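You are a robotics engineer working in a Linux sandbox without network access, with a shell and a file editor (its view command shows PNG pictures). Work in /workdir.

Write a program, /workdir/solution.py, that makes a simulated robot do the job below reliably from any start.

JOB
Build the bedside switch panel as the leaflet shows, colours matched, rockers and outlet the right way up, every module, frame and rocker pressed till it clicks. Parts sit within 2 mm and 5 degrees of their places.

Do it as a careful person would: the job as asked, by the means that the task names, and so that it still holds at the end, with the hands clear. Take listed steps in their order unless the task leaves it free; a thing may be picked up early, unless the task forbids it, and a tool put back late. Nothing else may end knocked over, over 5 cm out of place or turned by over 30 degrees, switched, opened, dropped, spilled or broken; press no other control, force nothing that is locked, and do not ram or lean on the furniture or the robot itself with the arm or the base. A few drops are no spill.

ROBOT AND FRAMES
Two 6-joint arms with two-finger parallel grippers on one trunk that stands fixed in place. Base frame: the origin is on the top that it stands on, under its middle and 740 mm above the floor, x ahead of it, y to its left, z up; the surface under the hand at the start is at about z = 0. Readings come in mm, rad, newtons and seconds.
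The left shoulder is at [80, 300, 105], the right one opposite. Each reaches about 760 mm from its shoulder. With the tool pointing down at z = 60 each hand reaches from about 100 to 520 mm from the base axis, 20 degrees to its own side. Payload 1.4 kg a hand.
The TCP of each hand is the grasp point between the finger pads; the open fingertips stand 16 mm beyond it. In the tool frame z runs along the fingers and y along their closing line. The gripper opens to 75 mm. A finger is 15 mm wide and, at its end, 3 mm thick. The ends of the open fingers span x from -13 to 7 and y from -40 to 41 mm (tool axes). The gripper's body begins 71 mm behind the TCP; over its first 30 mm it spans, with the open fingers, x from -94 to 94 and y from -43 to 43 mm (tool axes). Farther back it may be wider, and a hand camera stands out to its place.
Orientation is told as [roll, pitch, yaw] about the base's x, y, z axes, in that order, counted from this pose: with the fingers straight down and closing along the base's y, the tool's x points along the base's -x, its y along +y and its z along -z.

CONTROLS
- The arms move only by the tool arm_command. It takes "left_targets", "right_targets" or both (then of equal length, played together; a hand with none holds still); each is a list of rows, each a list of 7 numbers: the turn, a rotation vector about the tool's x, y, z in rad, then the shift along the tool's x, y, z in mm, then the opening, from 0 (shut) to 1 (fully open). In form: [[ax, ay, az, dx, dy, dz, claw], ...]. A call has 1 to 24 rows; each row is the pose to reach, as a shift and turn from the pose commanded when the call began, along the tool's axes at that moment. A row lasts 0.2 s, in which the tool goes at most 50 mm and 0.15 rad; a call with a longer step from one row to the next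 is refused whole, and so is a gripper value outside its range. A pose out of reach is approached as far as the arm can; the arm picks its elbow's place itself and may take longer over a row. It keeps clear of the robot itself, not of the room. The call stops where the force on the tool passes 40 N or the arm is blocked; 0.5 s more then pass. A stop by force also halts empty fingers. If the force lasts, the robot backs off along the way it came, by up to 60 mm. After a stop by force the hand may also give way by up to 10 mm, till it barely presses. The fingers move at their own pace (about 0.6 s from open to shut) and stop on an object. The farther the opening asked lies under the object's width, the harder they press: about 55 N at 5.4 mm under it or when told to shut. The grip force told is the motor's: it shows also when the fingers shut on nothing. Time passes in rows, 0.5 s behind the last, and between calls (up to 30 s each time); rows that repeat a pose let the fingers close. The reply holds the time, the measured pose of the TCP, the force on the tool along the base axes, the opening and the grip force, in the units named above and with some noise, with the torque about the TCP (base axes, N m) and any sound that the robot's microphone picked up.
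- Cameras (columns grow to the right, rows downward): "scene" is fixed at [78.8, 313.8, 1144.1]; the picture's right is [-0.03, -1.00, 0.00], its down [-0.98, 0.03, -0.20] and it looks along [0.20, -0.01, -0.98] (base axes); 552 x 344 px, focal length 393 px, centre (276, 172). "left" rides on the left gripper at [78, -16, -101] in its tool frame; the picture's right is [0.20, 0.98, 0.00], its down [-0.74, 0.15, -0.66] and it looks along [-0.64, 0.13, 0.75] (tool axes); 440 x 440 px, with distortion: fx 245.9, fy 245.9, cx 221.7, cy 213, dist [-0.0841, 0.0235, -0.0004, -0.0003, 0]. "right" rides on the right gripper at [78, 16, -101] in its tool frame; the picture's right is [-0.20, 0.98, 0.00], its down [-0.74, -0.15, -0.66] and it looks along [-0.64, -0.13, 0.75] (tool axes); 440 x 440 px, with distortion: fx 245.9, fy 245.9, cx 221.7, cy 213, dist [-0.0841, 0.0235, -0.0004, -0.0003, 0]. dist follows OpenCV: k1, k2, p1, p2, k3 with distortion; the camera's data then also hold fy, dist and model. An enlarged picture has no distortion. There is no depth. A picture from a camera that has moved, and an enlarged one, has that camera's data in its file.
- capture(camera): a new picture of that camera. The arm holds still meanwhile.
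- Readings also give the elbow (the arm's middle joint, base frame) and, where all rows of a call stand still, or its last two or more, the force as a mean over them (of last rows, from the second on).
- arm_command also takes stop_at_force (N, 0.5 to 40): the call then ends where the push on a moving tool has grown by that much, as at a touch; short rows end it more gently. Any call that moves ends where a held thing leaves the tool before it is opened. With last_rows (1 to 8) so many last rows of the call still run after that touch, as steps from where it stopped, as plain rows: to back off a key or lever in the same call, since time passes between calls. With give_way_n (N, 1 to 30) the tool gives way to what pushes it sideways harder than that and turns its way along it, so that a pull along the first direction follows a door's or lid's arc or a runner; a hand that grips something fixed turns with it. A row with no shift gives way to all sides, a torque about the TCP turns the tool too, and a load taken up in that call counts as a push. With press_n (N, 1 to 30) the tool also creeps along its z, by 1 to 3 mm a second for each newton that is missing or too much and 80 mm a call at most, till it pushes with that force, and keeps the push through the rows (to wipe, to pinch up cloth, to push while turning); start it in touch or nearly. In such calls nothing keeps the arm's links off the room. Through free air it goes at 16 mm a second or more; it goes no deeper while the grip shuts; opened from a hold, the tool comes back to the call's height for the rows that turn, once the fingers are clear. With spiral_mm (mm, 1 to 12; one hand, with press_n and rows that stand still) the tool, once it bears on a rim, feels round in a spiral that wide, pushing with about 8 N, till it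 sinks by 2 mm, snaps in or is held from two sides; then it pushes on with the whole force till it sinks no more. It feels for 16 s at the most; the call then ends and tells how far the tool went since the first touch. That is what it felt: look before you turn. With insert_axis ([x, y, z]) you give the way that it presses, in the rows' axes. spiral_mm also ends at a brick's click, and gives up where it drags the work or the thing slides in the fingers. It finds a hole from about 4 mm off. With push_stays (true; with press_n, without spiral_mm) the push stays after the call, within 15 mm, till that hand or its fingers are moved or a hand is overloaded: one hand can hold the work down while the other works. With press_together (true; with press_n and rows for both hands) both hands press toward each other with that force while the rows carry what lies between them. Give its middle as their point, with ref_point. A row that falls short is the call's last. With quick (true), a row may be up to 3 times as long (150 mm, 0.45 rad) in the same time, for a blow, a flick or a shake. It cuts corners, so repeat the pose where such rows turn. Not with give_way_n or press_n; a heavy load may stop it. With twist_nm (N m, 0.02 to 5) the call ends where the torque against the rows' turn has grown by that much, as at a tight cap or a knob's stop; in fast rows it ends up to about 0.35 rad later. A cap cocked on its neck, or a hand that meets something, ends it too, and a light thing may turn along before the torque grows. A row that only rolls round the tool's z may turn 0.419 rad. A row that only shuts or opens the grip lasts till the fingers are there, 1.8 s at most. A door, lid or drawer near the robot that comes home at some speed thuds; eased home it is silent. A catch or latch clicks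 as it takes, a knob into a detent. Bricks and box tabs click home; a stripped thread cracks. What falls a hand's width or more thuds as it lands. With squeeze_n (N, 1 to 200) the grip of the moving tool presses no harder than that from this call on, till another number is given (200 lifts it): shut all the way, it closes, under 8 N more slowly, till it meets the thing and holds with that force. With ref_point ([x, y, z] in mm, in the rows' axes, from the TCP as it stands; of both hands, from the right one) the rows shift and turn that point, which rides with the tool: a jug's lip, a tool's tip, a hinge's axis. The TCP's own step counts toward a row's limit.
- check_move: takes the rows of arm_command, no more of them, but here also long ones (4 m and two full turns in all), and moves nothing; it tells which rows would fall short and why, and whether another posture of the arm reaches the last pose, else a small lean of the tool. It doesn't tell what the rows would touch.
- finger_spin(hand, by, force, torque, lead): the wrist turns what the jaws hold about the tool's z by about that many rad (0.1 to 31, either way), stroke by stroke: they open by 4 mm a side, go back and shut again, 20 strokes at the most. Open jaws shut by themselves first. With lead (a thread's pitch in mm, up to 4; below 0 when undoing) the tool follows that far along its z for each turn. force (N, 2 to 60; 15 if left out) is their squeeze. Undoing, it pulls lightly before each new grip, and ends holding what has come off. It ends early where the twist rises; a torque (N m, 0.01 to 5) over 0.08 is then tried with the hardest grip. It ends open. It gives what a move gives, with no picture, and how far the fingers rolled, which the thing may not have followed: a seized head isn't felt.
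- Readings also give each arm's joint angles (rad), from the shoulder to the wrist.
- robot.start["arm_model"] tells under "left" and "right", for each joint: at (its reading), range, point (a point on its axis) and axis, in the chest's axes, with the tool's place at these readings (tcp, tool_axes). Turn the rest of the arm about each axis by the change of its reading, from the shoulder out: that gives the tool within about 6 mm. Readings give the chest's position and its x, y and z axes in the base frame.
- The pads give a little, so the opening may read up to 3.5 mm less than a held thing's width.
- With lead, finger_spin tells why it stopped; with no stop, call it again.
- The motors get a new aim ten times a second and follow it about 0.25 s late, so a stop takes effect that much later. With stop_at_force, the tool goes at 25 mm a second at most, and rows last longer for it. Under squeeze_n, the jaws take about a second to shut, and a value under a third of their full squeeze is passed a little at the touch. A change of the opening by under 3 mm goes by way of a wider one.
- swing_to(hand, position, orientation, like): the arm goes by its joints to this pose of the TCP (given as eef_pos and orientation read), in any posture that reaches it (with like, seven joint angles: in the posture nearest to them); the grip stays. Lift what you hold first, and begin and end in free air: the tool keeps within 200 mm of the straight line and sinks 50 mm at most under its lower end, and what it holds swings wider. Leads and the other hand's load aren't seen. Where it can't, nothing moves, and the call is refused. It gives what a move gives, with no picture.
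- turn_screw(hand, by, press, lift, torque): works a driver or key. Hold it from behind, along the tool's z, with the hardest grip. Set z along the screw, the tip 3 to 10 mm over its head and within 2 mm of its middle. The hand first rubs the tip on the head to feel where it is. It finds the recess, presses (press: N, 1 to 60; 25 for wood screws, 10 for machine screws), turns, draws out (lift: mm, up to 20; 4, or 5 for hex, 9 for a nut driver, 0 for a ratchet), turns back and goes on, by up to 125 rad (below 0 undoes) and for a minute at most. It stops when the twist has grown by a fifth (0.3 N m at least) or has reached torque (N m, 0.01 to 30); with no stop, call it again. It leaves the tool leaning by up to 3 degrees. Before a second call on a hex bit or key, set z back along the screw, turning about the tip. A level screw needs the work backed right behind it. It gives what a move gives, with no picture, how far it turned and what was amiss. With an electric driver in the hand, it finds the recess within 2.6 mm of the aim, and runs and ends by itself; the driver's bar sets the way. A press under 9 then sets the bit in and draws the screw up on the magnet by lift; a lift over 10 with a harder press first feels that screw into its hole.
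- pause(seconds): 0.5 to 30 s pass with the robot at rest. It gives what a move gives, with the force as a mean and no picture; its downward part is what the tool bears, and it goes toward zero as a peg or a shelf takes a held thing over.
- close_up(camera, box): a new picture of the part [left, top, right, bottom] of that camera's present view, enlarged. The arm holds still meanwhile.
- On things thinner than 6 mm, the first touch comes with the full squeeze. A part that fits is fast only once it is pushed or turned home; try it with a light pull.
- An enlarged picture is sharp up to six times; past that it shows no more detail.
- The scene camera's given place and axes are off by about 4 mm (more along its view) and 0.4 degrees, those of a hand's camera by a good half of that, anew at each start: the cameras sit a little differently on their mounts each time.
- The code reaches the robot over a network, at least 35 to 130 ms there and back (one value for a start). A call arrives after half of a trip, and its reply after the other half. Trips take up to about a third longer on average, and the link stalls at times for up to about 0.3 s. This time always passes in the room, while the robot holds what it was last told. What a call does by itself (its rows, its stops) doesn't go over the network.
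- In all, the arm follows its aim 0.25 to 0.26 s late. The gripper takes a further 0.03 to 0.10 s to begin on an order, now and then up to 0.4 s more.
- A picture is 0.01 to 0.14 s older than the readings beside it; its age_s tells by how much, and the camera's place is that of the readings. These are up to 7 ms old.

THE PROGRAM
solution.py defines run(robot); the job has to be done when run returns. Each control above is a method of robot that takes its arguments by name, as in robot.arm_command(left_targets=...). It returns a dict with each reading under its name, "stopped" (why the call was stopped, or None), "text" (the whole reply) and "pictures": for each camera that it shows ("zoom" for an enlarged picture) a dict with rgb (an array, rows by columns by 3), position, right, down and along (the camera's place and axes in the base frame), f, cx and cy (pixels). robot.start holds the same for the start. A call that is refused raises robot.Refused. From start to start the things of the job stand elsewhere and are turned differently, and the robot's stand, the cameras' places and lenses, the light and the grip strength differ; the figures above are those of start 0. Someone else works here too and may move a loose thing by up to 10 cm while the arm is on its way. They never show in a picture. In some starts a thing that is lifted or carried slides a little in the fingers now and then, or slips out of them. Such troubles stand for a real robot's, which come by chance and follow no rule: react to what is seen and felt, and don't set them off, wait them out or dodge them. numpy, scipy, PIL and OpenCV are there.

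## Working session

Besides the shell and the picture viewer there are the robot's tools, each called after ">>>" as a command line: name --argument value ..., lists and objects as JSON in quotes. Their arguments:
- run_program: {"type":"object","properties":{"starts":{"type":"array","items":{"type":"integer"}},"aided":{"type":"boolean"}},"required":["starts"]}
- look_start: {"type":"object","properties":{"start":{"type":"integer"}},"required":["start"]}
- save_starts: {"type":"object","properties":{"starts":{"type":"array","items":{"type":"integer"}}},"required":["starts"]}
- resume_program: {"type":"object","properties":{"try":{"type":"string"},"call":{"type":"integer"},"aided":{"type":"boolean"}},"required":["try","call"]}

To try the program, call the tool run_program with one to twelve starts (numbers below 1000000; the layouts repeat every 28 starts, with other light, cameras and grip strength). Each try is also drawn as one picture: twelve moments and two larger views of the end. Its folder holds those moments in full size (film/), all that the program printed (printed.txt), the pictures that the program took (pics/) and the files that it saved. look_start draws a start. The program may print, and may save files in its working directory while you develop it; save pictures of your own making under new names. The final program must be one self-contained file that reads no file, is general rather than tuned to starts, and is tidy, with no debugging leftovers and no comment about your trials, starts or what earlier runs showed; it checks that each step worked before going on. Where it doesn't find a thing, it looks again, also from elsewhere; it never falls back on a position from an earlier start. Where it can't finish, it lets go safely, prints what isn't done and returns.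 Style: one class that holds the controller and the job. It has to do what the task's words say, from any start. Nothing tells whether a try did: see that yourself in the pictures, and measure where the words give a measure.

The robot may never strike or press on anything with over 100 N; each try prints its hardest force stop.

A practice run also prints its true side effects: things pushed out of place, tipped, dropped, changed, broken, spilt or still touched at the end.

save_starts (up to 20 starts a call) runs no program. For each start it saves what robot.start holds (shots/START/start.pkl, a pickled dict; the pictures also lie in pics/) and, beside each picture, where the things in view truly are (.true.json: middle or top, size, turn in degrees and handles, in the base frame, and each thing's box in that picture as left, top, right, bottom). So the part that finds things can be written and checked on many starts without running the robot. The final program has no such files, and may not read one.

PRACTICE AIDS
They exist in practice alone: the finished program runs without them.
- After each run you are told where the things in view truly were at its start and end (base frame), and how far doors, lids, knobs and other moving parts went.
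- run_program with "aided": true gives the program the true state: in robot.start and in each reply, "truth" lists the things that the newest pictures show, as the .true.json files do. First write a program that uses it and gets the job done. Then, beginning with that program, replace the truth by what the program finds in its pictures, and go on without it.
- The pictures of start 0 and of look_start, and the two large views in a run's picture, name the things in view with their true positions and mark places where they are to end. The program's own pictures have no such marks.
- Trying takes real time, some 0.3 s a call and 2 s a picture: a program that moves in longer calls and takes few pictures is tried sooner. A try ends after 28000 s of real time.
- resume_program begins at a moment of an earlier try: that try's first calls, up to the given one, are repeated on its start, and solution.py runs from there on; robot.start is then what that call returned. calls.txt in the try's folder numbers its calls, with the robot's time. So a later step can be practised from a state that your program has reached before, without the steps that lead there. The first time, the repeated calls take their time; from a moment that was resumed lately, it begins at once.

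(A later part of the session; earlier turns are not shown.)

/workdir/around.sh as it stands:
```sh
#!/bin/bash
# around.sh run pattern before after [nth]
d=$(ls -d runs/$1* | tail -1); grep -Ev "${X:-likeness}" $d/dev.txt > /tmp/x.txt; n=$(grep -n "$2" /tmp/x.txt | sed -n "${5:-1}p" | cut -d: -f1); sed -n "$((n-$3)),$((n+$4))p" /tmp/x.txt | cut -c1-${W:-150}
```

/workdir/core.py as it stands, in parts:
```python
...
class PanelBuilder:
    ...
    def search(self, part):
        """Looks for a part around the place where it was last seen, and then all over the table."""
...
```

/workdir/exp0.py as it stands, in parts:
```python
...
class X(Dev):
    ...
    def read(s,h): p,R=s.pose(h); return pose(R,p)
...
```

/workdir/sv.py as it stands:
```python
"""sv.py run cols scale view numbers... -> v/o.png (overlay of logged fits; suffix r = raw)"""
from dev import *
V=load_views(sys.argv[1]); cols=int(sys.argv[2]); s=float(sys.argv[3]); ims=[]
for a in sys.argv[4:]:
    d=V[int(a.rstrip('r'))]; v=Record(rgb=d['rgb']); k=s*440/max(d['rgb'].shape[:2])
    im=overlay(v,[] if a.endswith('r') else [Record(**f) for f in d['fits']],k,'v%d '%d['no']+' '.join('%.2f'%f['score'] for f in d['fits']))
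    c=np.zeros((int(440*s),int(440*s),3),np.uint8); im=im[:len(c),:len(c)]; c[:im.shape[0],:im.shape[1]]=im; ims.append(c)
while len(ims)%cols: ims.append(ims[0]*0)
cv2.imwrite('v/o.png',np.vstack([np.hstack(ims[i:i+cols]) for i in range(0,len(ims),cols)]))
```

```bash
cd /workdir && X='likeness|fit v' W=190 ./around.sh 025_start43 'DROP blue module' 3 150
```

```text
 136   310   held off [-0.6  0.1 -0.3] [ 0.2  0.2 -0. ]
 136   310 deliver left
 136   310   insert left (-54 0 28)
 139   314     DROP blue module at [433.3, 548.7, 147.7]
 139   314     raised RuntimeError('left arm: the held thing left the tool (scripted)')
 139   314   raised RuntimeError('left arm: the held thing left the tool (scripted)')
 139   314 lose blue module [429.81 556.36  30.  ]
 139   314 search blue module
 139   314   resync left
 142   321   travelled left [ 1.29 -0.21  0.17 -0.09 -0.86  1.83] [261. 494. 285.]
 143   321   look v40 left f 246
 143   321   box (275 313 0 -97deg up 1.00) err 0.1 -0.6 0.8deg foot 0 tilt 0 errs [-0.2 -0.3 -0.  -3.7  1.3  0.6  0.   0.3] [-16.  -2.  -0.]
 143   321   hunt v40 blue module [429.81 556.36  30.  ] 150
 144   321     look v41 left f 550
 144   321     recognise blue module None None
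 144   321     recognise blue module None None
 144   321     recognise blue module None None
 144   321     recognise blue module None None
 144   321     recognise blue module None None
 144   321     recognise blue module None None
 145   321   ! check_move {'left hand would fall short': 'row 14, 15, 16, 17, 18, 19, 20, 21, 22, 23, 24 (row 14: joint 4 at its end (1 is at the shoulder); short by 6.0 mm and 5.725 rad; an
 148   340   travelled left [-0.32 -0.21  0.17 -0.09  0.86 -1.83] [326. 368. 292.]
 149   340   look v42 left f 246
 149   340   box (275 313 0 -97deg up 1.00) err -0.3 -1.0 0.9deg foot 0 tilt 0 errs [-0.2 -0.4  0.1 -3.8  1.3  0.7  0.   0.3] [-15.  -2.  -0.]
 149   340   hunt v42 blue module [429.81 556.36  30.  ] 170
 150   340     look v43 left f 556
 150   340     recognise blue module 1.61 (507 741 4 -74deg up 0.07) err -2.4 4.4 0.1deg foot -2 tilt 86
 150   340     recognise blue module 1.61 (507 741 5 106deg up 0.07) err -2.5 4.3 0.0deg foot -2 tilt 86
 150   340     recognise blue module None None
 150   340     recognise blue module 1.57 (505 739 7 -74deg up 0.07) err -3.7 2.4 -0.3deg foot -2 tilt 86
 150   340     recognise blue module None None
 150   340     recognise blue module None None
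 150   340   note blue module 1.61 (507 741 4 -74deg up 0.07) err -2.4 4.4 0.1deg foot -2 tilt 86
 150   340 take blue module
 150   340   way left z [ 0.67  0.33 -0.66] y [-0.03 -0.88 -0.48] at [-14.  -4.  35.] open 75 effort 31.7 rest 4.6
 151   340   ! check_move {'left hand would fall short': 'row 18 (row 18: joint 6 at its end (1 is at the shoulder); short by 18.0 mm and 3.752 rad; another posture of the arm reaches the la
 153   356   travelled left [ 0.64  1.12 -1.01 -0.7   0.43  0.54] [512. 707.  48.]
 154   356   look v44 left f 520
 154   356   recognise blue module 1.36 (513 747 2 -76deg up 0.28) err 2.4 11.6 -2.1deg foot -2 tilt 86
 154   356   note blue module 1.36 (513 747 2 -76deg up 0.28) err 2.4 11.6 -2.1deg foot -2 tilt 86
 154   356   raised RuntimeError('the left hand does not reach there')
 154   356 take blue module
 154   356   lose blue module [516.43 730.56   6.63]
 154   356   raised RuntimeError('there is no grasp for it')
 154   356 search blue module
 158   364   travelled left [ 1.12 -0.21  0.01 -0.25 -0.86  1.83] [303. 480. 344.]
 159   364   look v45 left f 246
 159   364   box (275 313 0 -97deg up 1.00) err -0.2 -1.0 0.8deg foot 0 tilt 0 errs [-0.2 -0.3  0.1 -3.8  1.3  0.7  0.   0.3] [-15.  -2.  -0.]
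 159   364   hunt v45 blue module [516.43 730.56   6.63] 150
 160   364     look v46 left f 560
 160   364     recognise blue module 1.67 (508 740 4 106deg up 0.09) err -1.7 3.5 0.3deg foot -2 tilt 86
 160   364     recognise blue module 1.65 (507 739 5 -73deg up 0.09) err -2.6 2.5 0.7deg foot -2 tilt 86
 160   364     recognise blue module 1.63 (505 737 7 -74deg up 0.10) err -3.9 1.3 -0.2deg foot -2 tilt 86
 160   364     recognise blue module None None
 160   364     recognise blue module None None
 160   364     recognise blue module 1.62 (505 737 7 106deg up 0.11) err -3.9 1.1 -0.0deg foot -2 tilt 86
 160   364   note blue module 1.67 (508 740 4 106deg up 0.09) err -1.7 3.5 0.3deg foot -2 tilt 86
 160   364 take blue module
 160   364   way left z [-0.66 -0.34 -0.67] y [ 0.04  0.88 -0.48] at [ 8.  4. 39.] open 75 effort 34.0 rest 5.7
 163   377   travelled left [ 0.62  1.1  -0.95 -0.74  0.45  0.55] [517. 705.  57.]
 164   377   look v47 left f 527
 164   377   recognise blue module 1.65 (510 739 11 107deg up 0.06) err 0.7 2.9 0.6deg foot -2 tilt 86
 164   377   note blue module 1.65 (510 739 11 107deg up 0.06) err 0.7 2.9 0.6deg foot -2 tilt 86
 165   382   settled miss [0.5 0.5 2.2] [ 0.2 -0.2 -0.2]
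 166   385   stroke to h 0.0 F 0.8: at [-1.6 -2.4 -0.6] [-0.3  0.4 -0.3] force [-0.1, 0.7, 0.5] w 75.2
 167   386   grip 0 -> 33.1
 168   388   grip 75 -> 74.8
 168   388   raised RuntimeError('the fingers missed it')
 168   388 take blue module
 168   388   way left z [-0.66 -0.75  0.  ] y [ 0. -0. -1.] at [14.  9. 18.] open 56 effort 34.6 rest 16.2
 171   397   ! arm_command {'the left forearm leant on something, up to 6 N': ''}
 171   397   travelled left [ 0.84  1.   -0.76 -0.94 -0.46 -0.35] [530. 698. 100.]
 172   397   look v48 left f 486
 172   397   recognise blue module 1.40 (514 744 7 103deg up 0.09) err -4.4 3.7 1.0deg foot -2 tilt 85
 172   397   note blue module 1.40 (514 744 7 103deg up 0.09) err -4.4 3.7 1.0deg foot -2 tilt 85
 173   399   ! arm_command {'stopped': 'stopped in row 2 (left hand): the arm was blocked (hand on something outside); the commanded pose is now the measured one', 'the left forearm leant on
 173   399   raised RuntimeError('left arm: stopped in row 2 (left hand): the arm was blocked (hand on something outside); the commanded pose is now the measured one')
 173   399 take blue module
 173   399   way left z [-0.65 -0.34 -0.68] y [ 0.04  0.88 -0.48] at [ 8.  4. 39.] open 75 effort 38.4 rest 8.9
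 173   399   resync left
 176   405   travelled left [ 0.63  1.13 -1.02 -0.71  0.43  0.5 ] [521. 709.  54.]
 177   405   look v49 left f 522
 177   405   recognise blue module 1.60 (511 740 -2 101deg up 0.08) err -7.1 -0.3 -0.8deg foot -2 tilt 85
 177   405   note blue module 1.60 (511 740 -2 101deg up 0.08) err -7.1 -0.3 -0.8deg foot -2 tilt 85
 178   411   settled miss [-0.7 -0.6 -2.9] [-0.2  0.2 -0.1]
 179   413   stroke to h 0.0 F 0.8: at [-1.6 -1.3  8.7] [-0.1  0.  -0.1] force [-2.5, -1.6, 2.9] w 74.7
 179   413   raised RuntimeError('the fingers met something')
 179   413 take blue module
 179   413   lose blue module [514.91 722.66  -0.94]
 179   413   raised RuntimeError('there is no grasp for it')
 179   413 search blue module
 183   424   travelled left [ 1.18 -0.21  0.17 -0.09 -0.86  1.83] [280. 469. 285.]
 184   424   look v50 left f 246
 184   424   box (275 313 0 -97deg up 1.00) err 0.1 -0.6 0.9deg foot 0 tilt 0 errs [-0.2 -0.3  0.1 -3.8  1.3  0.7  0.   0.3] [-15.  -2.  -0.]
 184   424   hunt v50 blue module [514.91 722.66  -0.94] 150
 185   424     look v51 left f 545
 185   424     recognise blue module 1.71 (516 745 4 -78deg up 0.08) err -2.2 4.3 0.1deg foot -2 tilt 85
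 185   424     recognise blue module 1.71 (516 745 4 102deg up 0.08) err -2.1 4.4 0.1deg foot -2 tilt 85
 185   424     recognise blue module None None
 185   424     recognise blue module None None
 185   424     recognise blue module None None
 185   424     recognise blue module None None
 185   424   note blue module 1.71 (516 745 4 102deg up 0.08) err -2.1 4.4 0.1deg foot -2 tilt 85
 185   424 take blue module
 185   424   way left z [-0.65 -0.34 -0.68] y [ 0.04  0.88 -0.48] at [ 8.  4. 39.] open 75 effort 41.7 rest 11.5
 188   436   travelled left [ 0.63  1.12 -0.97 -0.76  0.42  0.48] [522. 708.  52.]
 189   436   look v52 left f 526
 189   436   recognise blue module 1.40 (520 750 2 100deg up 0.27) err 1.0 9.7 -2.2deg foot -2 tilt 85
 189   436   note blue module 1.40 (520 750 2 100deg up 0.27) err 1.0 9.7 -2.2deg foot -2 tilt 85
 189   436   raised RuntimeError('the left hand does not reach there')
 189   436 take blue module
 189   436   lose blue module [523.04 732.67   7.12]
 189   436   raised RuntimeError('there is no grasp for it')
 189   436 search blue module
 193   446   travelled left [ 1.23 -0.21  0.17 -0.09 -0.86  1.83] [272. 482. 285.]
 194   446   look v53 left f 246
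 194   446   box (275 313 0 -97deg up 1.00) err 0.4 -0.5 0.9deg foot 0 tilt 0 errs [-0.2 -0.3  0.1 -3.8  1.3  0.8  0.   0.3] [-15.  -2.   0.]
 194   446   hunt v53 blue module [523.04 732.67   7.12] 150
 195   446     look v54 left f 545
 195   446     recognise blue module 1.70 (516 745 4 -78deg up 0.08) err -2.0 4.1 -0.0deg foot -2 tilt 85
 195   446     recognise blue module 1.70 (516 744 5 102deg up 0.09) err -2.5 3.7 -0.2deg foot -2 tilt 85
 195   446     recognise blue module None None
 195   446     recognise blue module None None
 195   446     recognise blue module None None
 195   446     recognise blue module None None
 195   446   note blue module 1.70 (516 745 4 -78deg up 0.08) err -2.0 4.1 -0.0deg foot -2 tilt 85
 195   446 take blue module
 195   446   way left z [ 0.65  0.34 -0.68] y [-0.04 -0.88 -0.48] at [-8. -4. 39.] open 75 effort 40.1 rest 9.8
 198   459   travelled left [ 0.63  1.12 -0.99 -0.75  0.42  0.48] [525. 709.  64.]
 199   459   look v55 left f 532
 199   459   recognise blue module 1.63 (517 744 9 -78deg up 0.07) err -1.2 3.6 0.4deg foot -2 tilt 85
 199   459   note blue module 1.63 (517 744 9 -78deg up 0.07) err -1.2 3.6 0.4deg foot -2 tilt 85
 200   465   settled miss [0.5 1.  1. ] [ 0.1  0.  -0.1]
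 201   467   stroke to h 0.0 F 0.8: at [-1.5 -1.6 -2.6] [-0.4  0.6 -0.2] force [-0.5, -0.3, 0.0] w 75.0
 202   469   grip 0 -> 34.7
 203   470   grip 75 -> 74.4
 203   470   raised RuntimeError('the fingers missed it')
 203   470 RESULT blue module False
 203   470 take yellow module
 203   470   way left z [ 0.2  -0.   -0.98] y [-0. -1.  0.] at [-3.  0. 42.] open 65 effort 1.8 rest 1.2
 207   482   travelled left [ 1.05  0.46 -0.02 -0.37  0.18 -1.58] [172. 668.  68.]
 208   482   look v56 left f 590
 208   482   recognise yellow module 1.93 (171 669 3 150deg up 1.00) err -2.2 1.1 0.9deg foot 0 tilt 0
 208   482   note yellow module 1.93 (172 669 0 150deg up 1.00) err -0.7 0.6 0.9deg foot 0 tilt 0
 209   487   settled miss [-0.2  0.3  1.5] [ 0.  -0.1 -0. ]
 210   490   stroke to h 0.0 F 0.8: at [ 0.9 -0.6 -0.5] [-0.3 -0.1 -0.3] force [-0.9, -0.2, 0.8] w 65.4
 211   491   grip 0 -> 43.6
 211   491   lose yellow module [170.81 669.06  21.45]
 212   493   stroke to h 24.0 F 0.0: at [ 1.2 -0.3 21.1] [-0.3  0.1 -0.1] force [0.2, 0.7, -0.9] w 43.6
 213   493   look v57 left f 442
 213   493   held off [ 0.8  0.1 -1.1] [-0.4  0.1 -0.4]
 213   493 deliver left
 213   493   insert left (-32 0 28)
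 215   496     ! arm_command {'heard': 'thud'}
```

```bash
cd /workdir && X='likeness|fit v' W=170 ./around.sh 025_start45 'DROP red rocker' 1 62
```

```text
 421   994   put_down right (345 -79 -0) (345 -79 -0)
 424  1002     DROP red rocker at [424.7, -67.6, 119.4]
 424  1002     raised RuntimeError('right arm: the held thing left the tool (scripted)')
 424  1002   raised RuntimeError('right arm: the held thing left the tool (scripted)')
 424  1002 lose red rocker [427.06 -68.84  30.  ]
 424  1002 search red rocker
 424  1002   resync right
 428  1012   travelled right [-0.12 -0.21  0.17 -0.09  0.86 -1.83] [ 310. -172.  284.]
 429  1012   look v102 right f 246
 429  1012   box (249 -7 0 -109deg up 1.00) err 1.8 1.4 0.1deg foot 0 tilt 0 errs [-0.2 -0.8  0.3  0.2  0.3  3.7  0.1  0.3] [ 2.  3. -5.]
 429  1012   hunt v102 red rocker [427.06 -68.84  30.  ] 150
 430  1012     look v103 right f 542
 430  1012     recognise red rocker None None
 430  1012     recognise red rocker 1.37 (560 -77 10 -103deg up -0.99) err 131.4 48.1 90.1deg foot 0 tilt 0
 430  1012     recognise red rocker None None
 430  1012     recognise red rocker 1.48 (560 -123 11 67deg up -0.99) err 131.6 2.5 -99.7deg foot 0 tilt 0
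 430  1012     recognise red rocker None None
 430  1012     recognise red rocker None None
 430  1012   note red rocker 1.48 (560 -123 11 67deg up -0.99) err 131.6 2.5 -99.7deg foot 0 tilt 0
 430  1012 take red rocker
 430  1012   way right z [-0.76  0.    0.64] y [-0.  1.  0.] at [13.  0. -3.] open 64 effort 30.3 rest 15.0
 433  1025   travelled right [ 0.44  0.57 -0.02 -1.22 -0.37 -0.37] [ 548. -122.   43.]
 434  1025   look v104 right f 505
 434  1025   recognise red rocker 1.40 (548 -117 10 19deg up -0.99) err 119.8 9.0 -148.4deg foot 0 tilt 0
 434  1025   note red rocker 1.40 (548 -117 10 19deg up -0.99) err 119.8 9.0 -148.4deg foot 0 tilt 0
 435  1031   settled miss [-0.1 -0.5  0.5] [0.1 0.1 0. ]
 436  1033   stroke to h 0.0 F 0.8: at [-2.2 -1.2  0.8] [0.1 0.4 0.1] force [0.3, 0.3, 0.8] w 64.0
 437  1035   grip 0 -> 0.0
 438  1037   grip 64 -> 63.5
 438  1037   raised RuntimeError('the fingers missed it')
 438  1037 take red rocker
 438  1037   way right z [-0.76  0.    0.64] y [ 0.  1. -0.] at [13. -0. -3.] open 64 effort 28.8 rest 17.3
 441  1043   travelled right [ 0.44  0.53  0.02 -1.23 -0.33 -0.41] [ 536. -116.   43.]
 442  1043   look v105 right f 507
 442  1043   recognise red rocker 1.40 (548 -114 11 3deg up -0.99) err 119.6 11.5 -163.6deg foot 0 tilt 0
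 442  1043   note red rocker 1.40 (548 -114 11 3deg up -0.99) err 119.6 11.5 -163.6deg foot 0 tilt 0
 443  1049   settled miss [-0.4  0.   0.6] [-0.   0.   0.1]
 444  1051   stroke to h 0.0 F 0.8: at [-1.8 -0.9 -0.3] [-0.1  0.5  0.1] force [-0.5, -0.3, 0.8] w 63.5
 445  1053   grip 0 -> 0.0
 446  1055   grip 64 -> 64.1
 446  1055   raised RuntimeError('the fingers missed it')
 446  1055 take red rocker
 446  1055   way right z [-0.64 -0.    0.76] y [-0.  1.  0.] at [  7.   0. -10.] open 64 effort 30.5 rest 18.2
 449  1062   travelled right [ 0.4   0.66 -0.28 -0.91 -0.21 -0.39] [ 543. -115.   50.]
 450  1062   look v106 right f 516
 450  1062   recognise red rocker None None
 451  1062   look v107 right f 246
 451  1062   hunt v107 red rocker [ 547.56 -114.5     5.63] 100
 452  1062     look v108 right f 418
 452  1062     recognise red rocker 1.84 (529 -102 27 2deg up -0.78) err 103.9 24.4 -164.9deg foot 0 tilt 0
 452  1062     recognise red rocker 1.62 (540 -116 24 172deg up -0.95) err 113.9 10.3 5.0deg foot 0 tilt 0
 452  1062     recognise red rocker 1.70 (540 -100 24 -156deg up -0.94) err 113.4 26.3 36.9deg foot 0 tilt 0
 452  1062     recognise red rocker 1.44 (553 -97 8 11deg up -0.81) err 128.2 29.3 -155.6deg foot 0 tilt 0
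 452  1062     recognise red rocker 1.87 (535 -101 23 1deg up -0.46) err 111.3 25.5 -166.0deg foot 0 tilt 0
 452  1062     recognise red rocker 1.87 (535 -101 23 -179deg up -0.46) err 111.0 25.5 13.7deg foot 0 tilt 0
 452  1062   note red rocker 1.87 (535 -101 23 1deg up -0.46) err 111.3 25.5 -166.0deg foot 0 tilt 0
 452  1062 take red rocker
 452  1062   way right z [ 0.52 -0.    0.85] y [-0.  1.  0.] at [-7. -0. -9.] open 64 effort 23.6 rest 16.1
 455  1069   travelled right [ 0.44  0.64 -0.3  -0.86 -0.22 -0.42] [ 530. -100.   60.]
 456  1069   look v109 right f 522
 456  1069   recognise red rocker 1.77 (532 -99 25 2deg up -0.49) err 108.7 27.1 -165.4deg foot 0 tilt 0
 456  1069   note red rocker 1.77 (532 -99 25 2deg up -0.49) err 108.7 27.1 -165.4deg foot 0 tilt 0
 457  1075   settled miss [ 0.7 -0.8  0.7] [-0.  -0.1  0.1]
 458  1077   stroke to h 0.0 F 0.8: at [-1.6 -1.8  0.7] [-0.2  0.2  0.1] force [-0.8, -0.1, 0.0] w 64.1
```

```bash
cd /workdir && X='likeness|fit v' W=170 ./around.sh 025_start48 'held thing left' 14 48
```

```text
 407  1011   travelled right [ 1.01 -0.15  0.77 -0.38  0.06 -0.38] [  93. -171.   46.]
 408  1011   look v96 right f 564
 408  1011   recognise blue rocker 2.09 (90 -175 1 -162deg up 1.00) err 4.8 2.4 0.6deg foot 0 tilt 0
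 408  1011   note blue rocker 2.09 (90 -174 0 -162deg up 1.00) err 5.1 2.5 0.6deg foot 0 tilt 0
 409  1017   settled miss [-0.4 -0.5  0.4] [-0.1  0.2  0.1]
 410  1019   stroke to h 0.0 F 0.8: at [1.4 1.9 1. ] [ 0.4 -0.2  0.1] force [-0.3, 0.1, -0.1] w 72.2
 411  1020   grip 0 -> 43.1
 411  1020   lose blue rocker [  89.82 -174.55    5.92]
 412  1022   stroke to h 24.0 F 0.0: at [ 0.2  0.1 24. ] [-0.  -0.3 -0.2] force [0.1, -0.6, -0.2] w 43.1
 413  1022   look v97 right f 391
 413  1022   held off [10.6 -0.7  2.2] [ 0.4 -2.1 -0.9]
 413  1022 deliver right
 413  1022   free_spot right .
 413  1022   put_down right (135 -23 -0) (135 -23 -0)
 415  1025     ! arm_command {'stopped': 'stopped in row 4 (right hand): the held thing left the tool; the commanded pose is now the measured one', 'stopped in row 4 (rig
 415  1025     raised RuntimeError('right arm: stopped in row 4 (right hand): the held thing left the tool; the commanded pose is now the measured one')
 415  1025   raised RuntimeError('right arm: stopped in row 4 (right hand): the held thing left the tool; the commanded pose is now the measured one')
 415  1025 lose blue rocker [  95.5  -167.22   30.  ]
 415  1025 search blue rocker
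 415  1025   resync right
 418  1029   travelled right [ 0.   -0.45  0.12 -0.15  0.    0.  ] [ 249. -299.  248.]
 420  1033   travelled left [-0.58 -0.21  0.17 -0.09 -0.86  1.83] [176.  38. 280.]
 421  1033   look v98 left f 246
 421  1033   box (272 92 0 -92deg up 1.00) err 2.1 -1.1 0.7deg foot 0 tilt 0 errs [ 0.1 -0.3  0.2 -0.6  1.9  0.2  0.1  0.2] [-2. -6. -2.]
 421  1033   hunt v98 blue rocker [  95.5  -167.22   30.  ] 150
 422  1033     look v99 left f 554
 422  1033     recognise blue rocker 1.66 (110 -186 8 -166deg up -0.85) err 2.6 -4.8 154.3deg foot 0 tilt 180
 422  1033     recognise blue rocker 1.61 (114 -182 11 -97deg up -0.87) err 2.7 -4.0 -136.9deg foot 0 tilt 180
 422  1033     recognise blue rocker 1.65 (111 -186 9 13deg up -0.86) err 2.8 -4.3 -26.8deg foot 0 tilt 180
 422  1033     recognise blue rocker 1.47 (118 -178 19 -165deg up -0.98) err 7.6 2.9 154.9deg foot 0 tilt 180
 422  1033     recognise blue rocker None None
 422  1033     recognise blue rocker 1.52 (116 -181 5 68deg up -0.06) err 3.3 -4.5 27.8deg foot 0 tilt 180
 422  1033   note blue rocker 1.66 (110 -186 8 -166deg up -0.85) err 2.6 -4.8 154.3deg foot 0 tilt 180
 422  1033 take blue rocker
 422  1033   way left z [-0.78 -0.09  0.62] y [ 0.21 -0.97  0.13] at [15.  1. -2.] open 72 effort 17.1 rest 14.0
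 424  1041   travelled left [-1.25  0.58 -0.07 -0.74 -0.33  1.8 ] [ 119. -177.   45.]
 425  1041   look v100 left f 570
 425  1041   recognise blue rocker 1.85 (115 -185 11 -146deg up -0.90) err 7.2 -3.8 173.7deg foot 0 tilt 180
 425  1041   note blue rocker 1.85 (115 -185 11 -146deg up -0.90) err 7.2 -3.8 173.7deg foot 0 tilt 180
 426  1047   settled miss [ 0.5 -0.7  0.4] [ 0. -0. -0.]
 427  1049   stroke to h 0.0 F 0.8: at [1.2 0.5 1.7] [ 0.  -0.3  0.1] force [-0.4, -0.2, 1.3] w 72.5
 428  1051   grip 0 -> 0.2
 429  1053   grip 72 -> 72.4
 429  1053   raised RuntimeError('the fingers missed it')
 429  1053 take blue rocker
 429  1053   way right z [-0.66  0.    0.75] y [-0. -1.  0.] at [14. -0. -3.] open 64 effort 17.4 rest 15.3
 432  1061   travelled left [ 0.   -0.45  0.12 -0.15  0.    0.  ] [247. 297. 248.]
 434  1065   travelled right [ 0.93  0.01  0.66 -0.34  0.01 -0.16] [ 126. -177.   45.]
 435  1065   look v101 right f 554
 435  1065   recognise blue rocker None None
 436  1065   look v102 right f 246
 436  1065   hunt v102 blue rocker [ 117.19 -183.76    6.32] 100
 437  1065     look v103 right f 403
 437  1065     recognise blue rocker 1.89 (67 -229 10 -101deg up -0.99) err 5.1 1.8 90.0deg foot 0 tilt 180
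 438  1065     look v104 right f 401
 438  1065     recognise blue rocker 1.50 (67 -228 19 129deg up -0.95) err 7.3 2.5 -39.7deg foot 0 tilt 180
 439  1065     look v105 right f 400
 439  1065     recognise blue rocker 1.56 (63 -229 6 -31deg up -0.80) err 5.0 1.3 160.1deg foot 0 tilt 180
 439  1065     recognise blue rocker 1.68 (69 -230 4 7deg up -0.77) err 5.3 1.1 -161.6deg foot 0 tilt 180
 440  1065     look v106 right f 393
 440  1065     recognise blue rocker 1.58 (70 -230 5 -170deg up -0.76) err 5.3 1.1 20.9deg foot 0 tilt 180
 441  1065     look v107 right f 384
 441  1065     recognise blue rocker 1.54 (67 -228 9 -46deg up -0.94) err 4.9 1.3 144.6deg foot 0 tilt 180
```

```bash
cd /workdir && export OMP_NUM_THREADS=1 && python3 sv.py 025_start48 3 1.2 97 99r 99 100r 100 103r && cp v/o.png v/o1.png && python3 sv.py 025_start45 3 1.2 102r 103r 103 104 107r 108
```

```text
(no output)
```

View /workdir/v/o1.png

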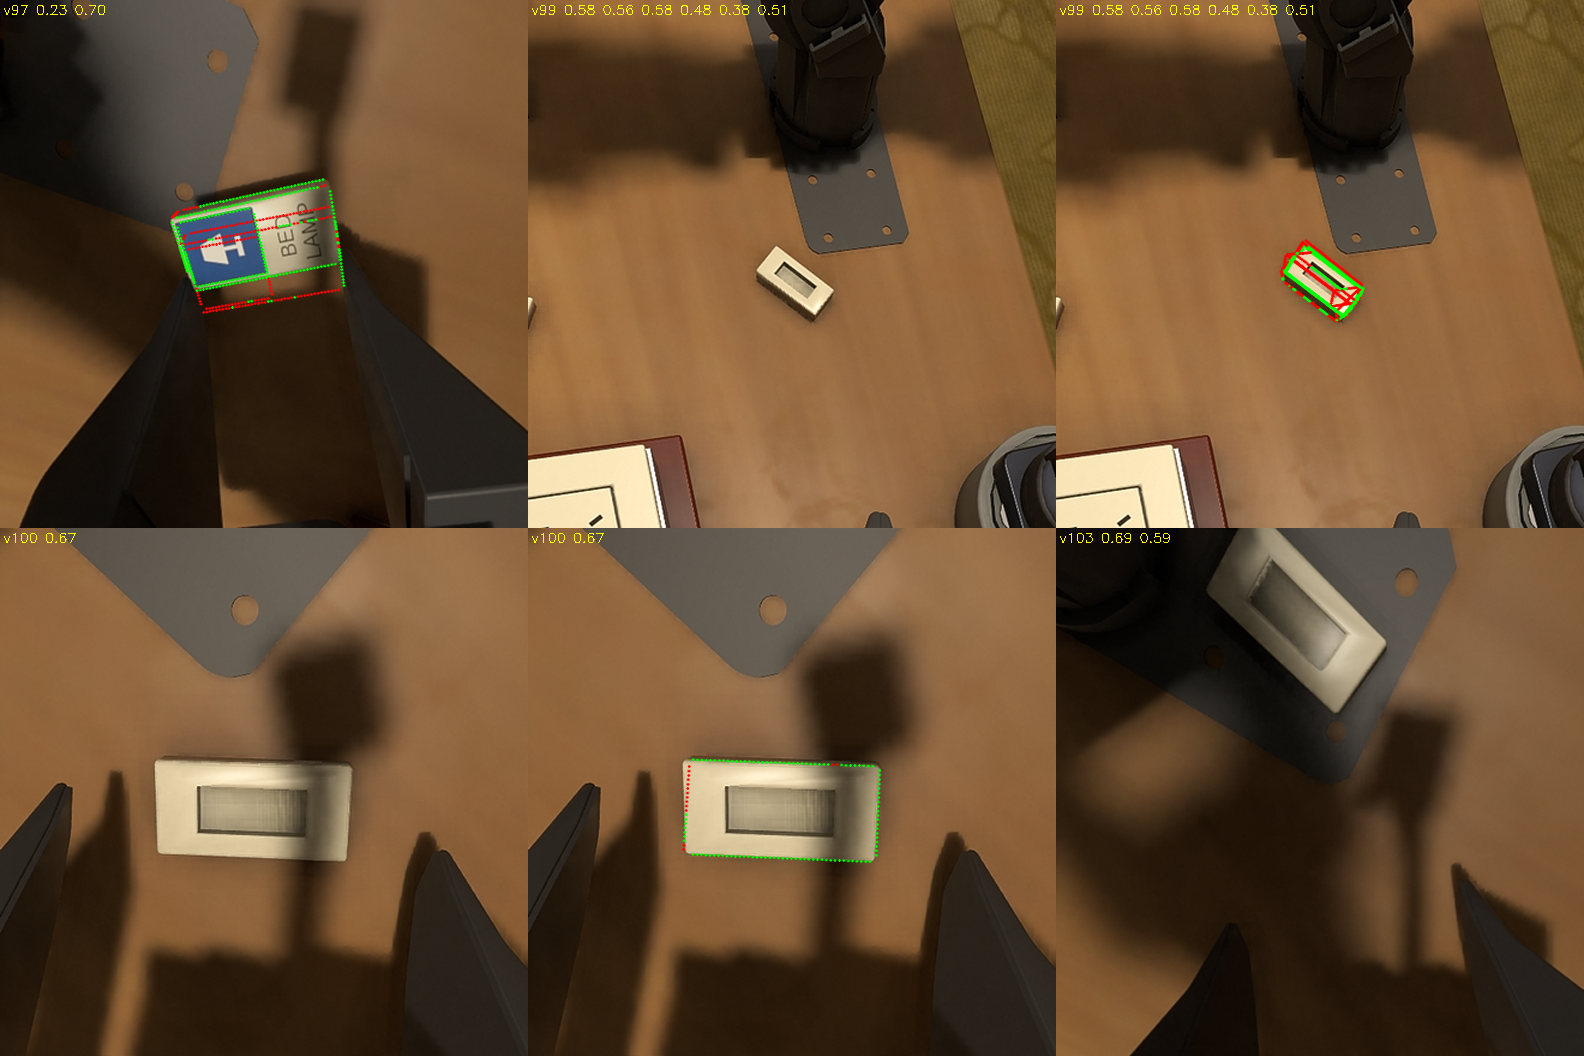

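View /workdir/v/o.png

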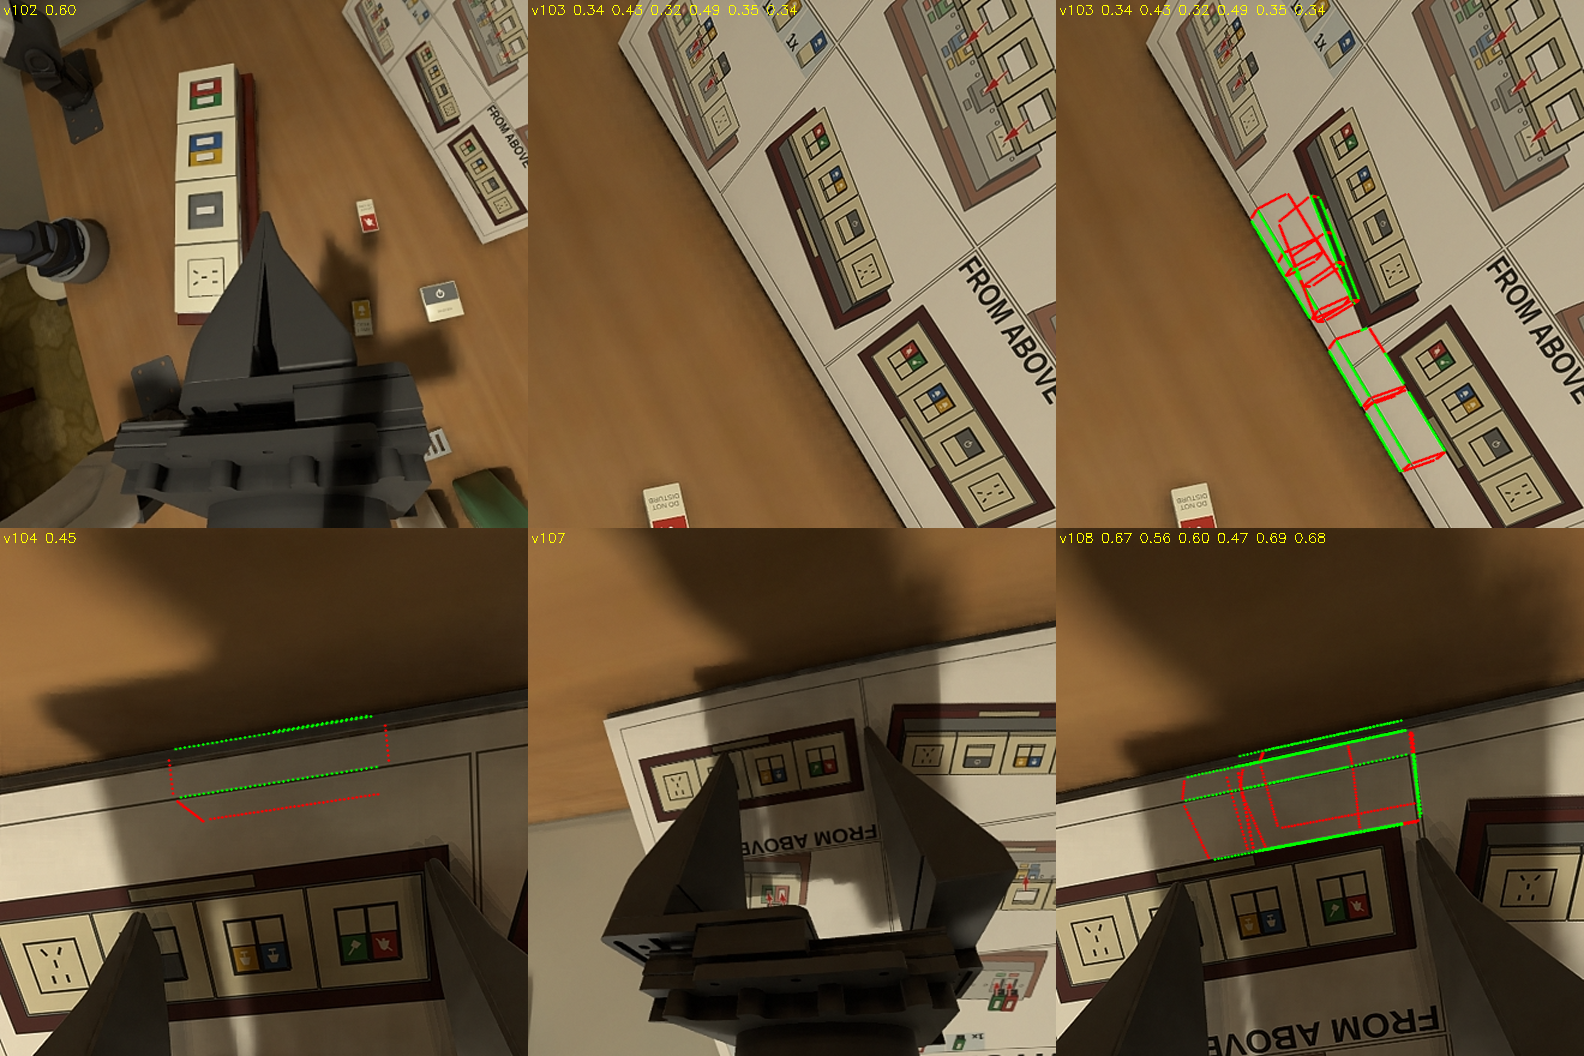

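```bash
cd /workdir && X='likeness|fit v|None None' W=170 ./around.sh 025_start42 'DROP blue module' 0 4;  X='likeness|fit v|None None|box \(' W=190 ./around.sh 025_start42 'limit at 40' 26 16
```

```text
 168   364     DROP blue module at [451.1, 271.3, 136.7]
 168   364     raised RuntimeError('left arm: the held thing left the tool (scripted)')
 168   364   raised RuntimeError('left arm: the held thing left the tool (scripted)')
 168   364 lose blue module [450.47 270.43  30.  ]
 168   364 search blue module
 238   523   raised RuntimeError('it is nowhere to be seen')
 238   523 search blue module
 240   526   travelled left [-1.24 -0.21  0.17 -0.09  0.86 -1.83] [293. 133. 275.]
 241   526   look v69 left f 246
 241   526   hunt v69 blue module [450.47 270.43  30.  ] 150
 242   526     look v70 left f 553
 244   532   travelled left [-0.96 -0.21  0.17 -0.09  0.86 -1.83] [331. 201. 276.]
 245   532   look v71 left f 246
 245   532   hunt v71 blue module [450.47 270.43  30.  ] 170
 246   532     look v72 left f 548
 248   538   travelled left [-1.21 -0.21  0.01 -0.25  0.86 -1.83] [312. 111. 328.]
 249   538   look v73 left f 246
 249   538   hunt v73 blue module [450.47 270.43  30.  ] 190
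 250   538     look v74 left f 547
 252   546   travelled left [-0.15 -0.21  0.17 -0.09  0.86 -1.83] [323. 417. 276.]
 253   546   look v75 left f 246
 253   546   hunt v75 blue module [450.47 270.43  30.  ] 210
 254   546     look v76 left f 564
 254   546     recognise blue module 1.75 (475 481 7 -159deg up 0.10) err -2.9 0.7 -0.3deg foot -2 tilt 86
 254   546     recognise blue module 1.70 (474 482 8 19deg up 0.10) err -3.6 0.7 -1.9deg foot -2 tilt 86
 254   546     recognise blue module 1.38 (471 483 13 -166deg up 0.09) err -5.6 0.9 -7.1deg foot -2 tilt 86
 254   546     recognise blue module 1.32 (471 480 8 -159deg up 0.44) err -4.7 -0.2 -0.4deg foot -2 tilt 86
 254   546     recognise blue module 1.72 (474 481 8 -158deg up 0.09) err -3.3 0.2 0.8deg foot -2 tilt 86
 254   546   note blue module 1.75 (475 481 7 -159deg up 0.10) err -2.9 0.7 -0.3deg foot -2 tilt 86
 254   546 take blue module
 254   546   way left z [ 0.66 -0.33 -0.67] y [ 0.04 -0.88  0.48] at [-8.  4. 39.] open 75 effort 24.8 rest 4.6
 257   562   ! arm_command {'stopped': 'stopped in row 15 (left hand): the force on the tool passed its limit at 40 N (the readings are from after the stop); the commanded pose is now the me
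 257   562   raised RuntimeError('left arm: stopped in row 15 (left hand): the force on the tool passed its limit at 40 N (the readings are from after the stop); the commanded pose is now th
 257   562 take blue module
 257   562   way left z [ 0.84 -0.53 -0.14] y [-0.    0.25 -0.97] at [-14.   7.  20.] open 64 effort 27.2 rest 15.6
 257   562   resync left
 262   575   travelled left [ 0.1   0.68 -0.14 -0.47  0.59 -1.53] [461. 468.  49.]
 263   575   look v77 left f 574
 263   575   recognise blue module 1.66 (478 480 11 -157deg up 0.10) err 0.5 -0.3 1.8deg foot -2 tilt 86
 263   575   note blue module 1.66 (478 480 11 -157deg up 0.10) err 0.5 -0.3 1.8deg foot -2 tilt 86
 265   586   settled miss [ 0.9 -2.5  0. ] [ 0.3  0.1 -0.4]
 266   588   stroke to h 0.0 F 0.8: at [ 1.9 -0.8  7. ] [ 0.9 -0.6 -0.4] force [-0.3, -3.2, 1.5] w 63.6
 266   588   raised RuntimeError('the fingers met something')
 266   588 take blue module
 266   588   way left z [ 0.64 -0.75 -0.18] y [-0.01 -0.25  0.97] at [-14.   9.  20.] open 64 effort 27.6 rest 16.2
 270   601   travelled left [ 0.18  0.64 -0.23 -0.43  0.84  1.48] [465. 467.  55.]
 271   601   look v78 left f 482
 271   601   recognise blue module 1.43 (477 483 10 -160deg up 0.09) err -1.1 2.4 -1.5deg foot -2 tilt 86
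```

```bash
cd /workdir && X='likeness|fit v|None None|box \(' W=190 ./around.sh 025_start42 'limit at 46' 36 8
```

```text
 741  1739   note red rocker 1.68 (413 288 6 112deg up 0.06) err 5.7 1.5 -179.6deg foot 0 tilt 90
 742  1744   settled miss [ 0.2 -0.2  1. ] [-0.1 -0.1  0.2]
 743  1746   stroke to h 0.0 F 0.8: at [ 1.  -0.9 -0. ] [-0.7 -0.3  0.2] force [-0.4, -0.5, 0.2] w 64.2
 744  1748   grip 0 -> 43.3
 744  1748   lose red rocker [414.66 283.46   6.33]
 745  1750   stroke to h 24.0 F 0.0: at [-0.4 -0.2 21.5] [-0.2  0.2  0.1] force [0.2, 0.7, -1.2] w 43.3
 746  1750   look v178 left f 373
 746  1750   held off [ 2.3  0.7 -1.9] [-0.6  3.2  0.3]
 746  1750 deliver left
 746  1750   free_spot left .
 746  1750   put_down left (376 423 11) (376 423 11)
 748  1757     travelled left [ 0.07  0.64 -0.13 -0.23  0.38 -0.79] [386. 414.  50.]
 749  1757     look v179 left f 371
 749  1757     held off [ 3.2 -0.2 -3.7] [-2.4  2.9 -1.8]
 750  1760     stroke to h -3.0 F 3.0: at [ 2.8 -2.1 -1.9] [-0.8 -1.1  0.4] force [0.3, -1.0, 3.7] w 43.3
 751  1761     stroke to h 0.0 F 0.5: at [0.1 0.1 0.8] [ 0.2  0.  -0.1] force [-0.8, -0.2, -0.1] w 43.3
 752  1763     grip 61.3 -> 61.5
 752  1763 take red rocker
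 752  1763   way left z [-0.85 -0.   -0.52] y [-0. -1.  0.] at [14.  0. 12.] open 64 effort 9.6 rest 8.0
 755  1768   travelled left [ 0.06  0.67 -0.16 -0.19  0.42 -0.77] [385. 415.  52.]
 756  1768   look v180 left f 580
 756  1768   recognise red rocker 1.79 (377 422 14 127deg up 0.03) err -2.2 0.1 174.1deg foot 0 tilt 90
 756  1768   note red rocker 1.79 (377 422 14 127deg up 0.03) err -2.2 0.1 174.1deg foot 0 tilt 90
 757  1774   settled miss [-0.4 -0.1  0.6] [-0.2 -0.1  0.1]
 758  1776   stroke to h 0.0 F 0.8: at [ 0.5 -0.5 -0.8] [-0.3 -0.5  0. ] force [-1.1, -0.3, 0.7] w 64.5
 759  1778   grip 0 -> 43.7
 759  1778   lose red rocker [380.76 418.09  14.08]
 760  1779   stroke to h 24.0 F 0.0: at [-0.5  0.2 22.2] [-0.1  0.  -0.1] force [-0.1, 1.1, -0.7] w 43.7
 761  1779   look v181 left f 380
 761  1779   held off [ 1.4  0.1 -1.6] [-0.6 -0.4  1.1]
 761  1779 deliver left
 761  1779   free_spot left .
 761  1779   put_down left (379 314 3) (380 314 -0)
 764  1787     travelled left [ 0.08 -0.33  0.98 -1.46 -0.06 -0.04] [371. 315.  44.]
 765  1787     look v182 left f 373
 765  1787     held off [-4.6 -0.3 10.6] [-1.  14.7  0.4]
 766  1790     ! arm_command {'stopped': 'stopped in row 12 (left hand): the force on the tool passed its limit at 46 N (the readings are from after the stop); the commanded pose is now the 
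 766  1790     raised RuntimeError('left arm: stopped in row 12 (left hand): the force on the tool passed its limit at 46 N (the readings are from after the stop); the commanded pose is now 
 766  1790   raised RuntimeError('left arm: stopped in row 12 (left hand): the force on the tool passed its limit at 46 N (the readings are from after the stop); the commanded pose is now th
 766  1790 deliver left
 766  1790   free_spot left .
 766  1790   put_down left (172 4 11) (172 4 11)
 766  1790     resync left
 770  1803     travelled left [-1.42  0.57 -0.17 -0.2   0.16 -0.52] [169.  -4.  66.]
 771  1803     look v183 left f 411
```

```bash
cd /workdir && cat > a.py <<'E'
import re,glob,numpy as np
for f in sorted(glob.glob('runs/02[235]*/dev.txt')):
    L=open(f).read().split('\n'); name=''; ev=[]; last=np.zeros(3)
    for l in L:
        m=re.search(r' take (.*)',l)
        if m: name=m[1]; last=np.zeros(3); k=0
        m=re.search(r'held off \[(.*)\] \[(.*)\]',l)
        if m:
            v=np.array(m[1].split(),float); k+=1
            if np.linalg.norm(v-last)>4.5: ev.append('%s slide#%d %s'%(name,k,(v-last).round().astype(int)))
            last=v
        if '! arm_command' in l and 'left the tool' in l: ev.append('%s SLIP#%d'%(name,k))
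    print(f[5:-8],'; '.join(ev))
E
python3 a.py
```

```text
022_start32 blue module slide#1 [-5  0 -2]; blue rocker slide#1 [ 1 -2 -4]
022_start33 yellow module slide#1 [6 1 0]
022_start35 
022_start36 green rocker slide#1 [ 4  0 -2]
022_start41 
022_start46 green module slide#1 [-6  0  0]
022_start48 
022_start54 green module slide#1 [-8 -2  3]
023_start35 green module slide#1 [-4  1 -1]; blue rocker slide#2 [ 0  0 -5]
023_start36 yellow module SLIP#1
023_start37 green module slide#1 [-6  1  2]
023_start38 
023_start39 yellow rocker slide#5 [ 0 -1 -5]
023_start40 
023_start41 
023_start48 
023_start50 green module slide#1 [-5  0  0]; yellow rocker slide#1 [-3  1 -3]; yellow rocker slide#1 [-4  0  3]
023_start54 green module slide#1 [-6  0  1]; green rocker slide#1 [-3  0  4]; blue rocker slide#1 [-3 -2  4]
025_start40 frame 4 slide#1 [ 2  0 -5]; yellow rocker slide#1 [-3  0  4]
025_start41 grey rocker slide#1 [-11   0   8]
025_start42 green module slide#2 [-3  1  4]; blue module slide#1 [-2  0 -5]; yellow module slide#1 [ 3  7 -2]; red rocker slide#2 [-6  0 12]; red rocker slide#3 [-4  1  2]; green rocker slide#1 [-5  0  1]; green rocker slide#2 [-7  0 12]; green rocker slide#1 [-6  2  9]; yellow rocker slide#1 [8 0 0]
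025_start43 outlet slide#2 [-1 -1  7]; frame 2 slide#1 [ 1  3 10]; frame 4 SLIP#1; green rocker slide#1 [-7 -2  2]; green rocker SLIP#1; green rocker slide#1 [ 6 -1 -7]; yellow rocker slide#1 [-3  1  6]; grey rocker slide#2 [-4  0  8]
025_start44 
025_start45 green rocker slide#1 [-3  2  2]
025_start47 green module slide#1 [-2 -6  1]; yellow module slide#1 [-5 -2  6]; yellow module SLIP#1; yellow rocker slide#1 [-5  0  7]; grey rocker slide#1 [-20   1  13]
025_start48 blue module slide#1 [-5  0  0]; blue rocker slide#1 [11 -1  2]; blue rocker SLIP#1; yellow rocker slide#1 [-4  0  5]; yellow rocker slide#3 [ 0 -1 -5]
025_start49 grey rocker slide#1 [-4  0 -3]
025_start54 green module slide#1 [-5 -1  2]; red rocker slide#1 [-4  0  4]; blue rocker slide#1 [-3 -1  4]; blue rocker slide#2 [ 4  0 -3]
```

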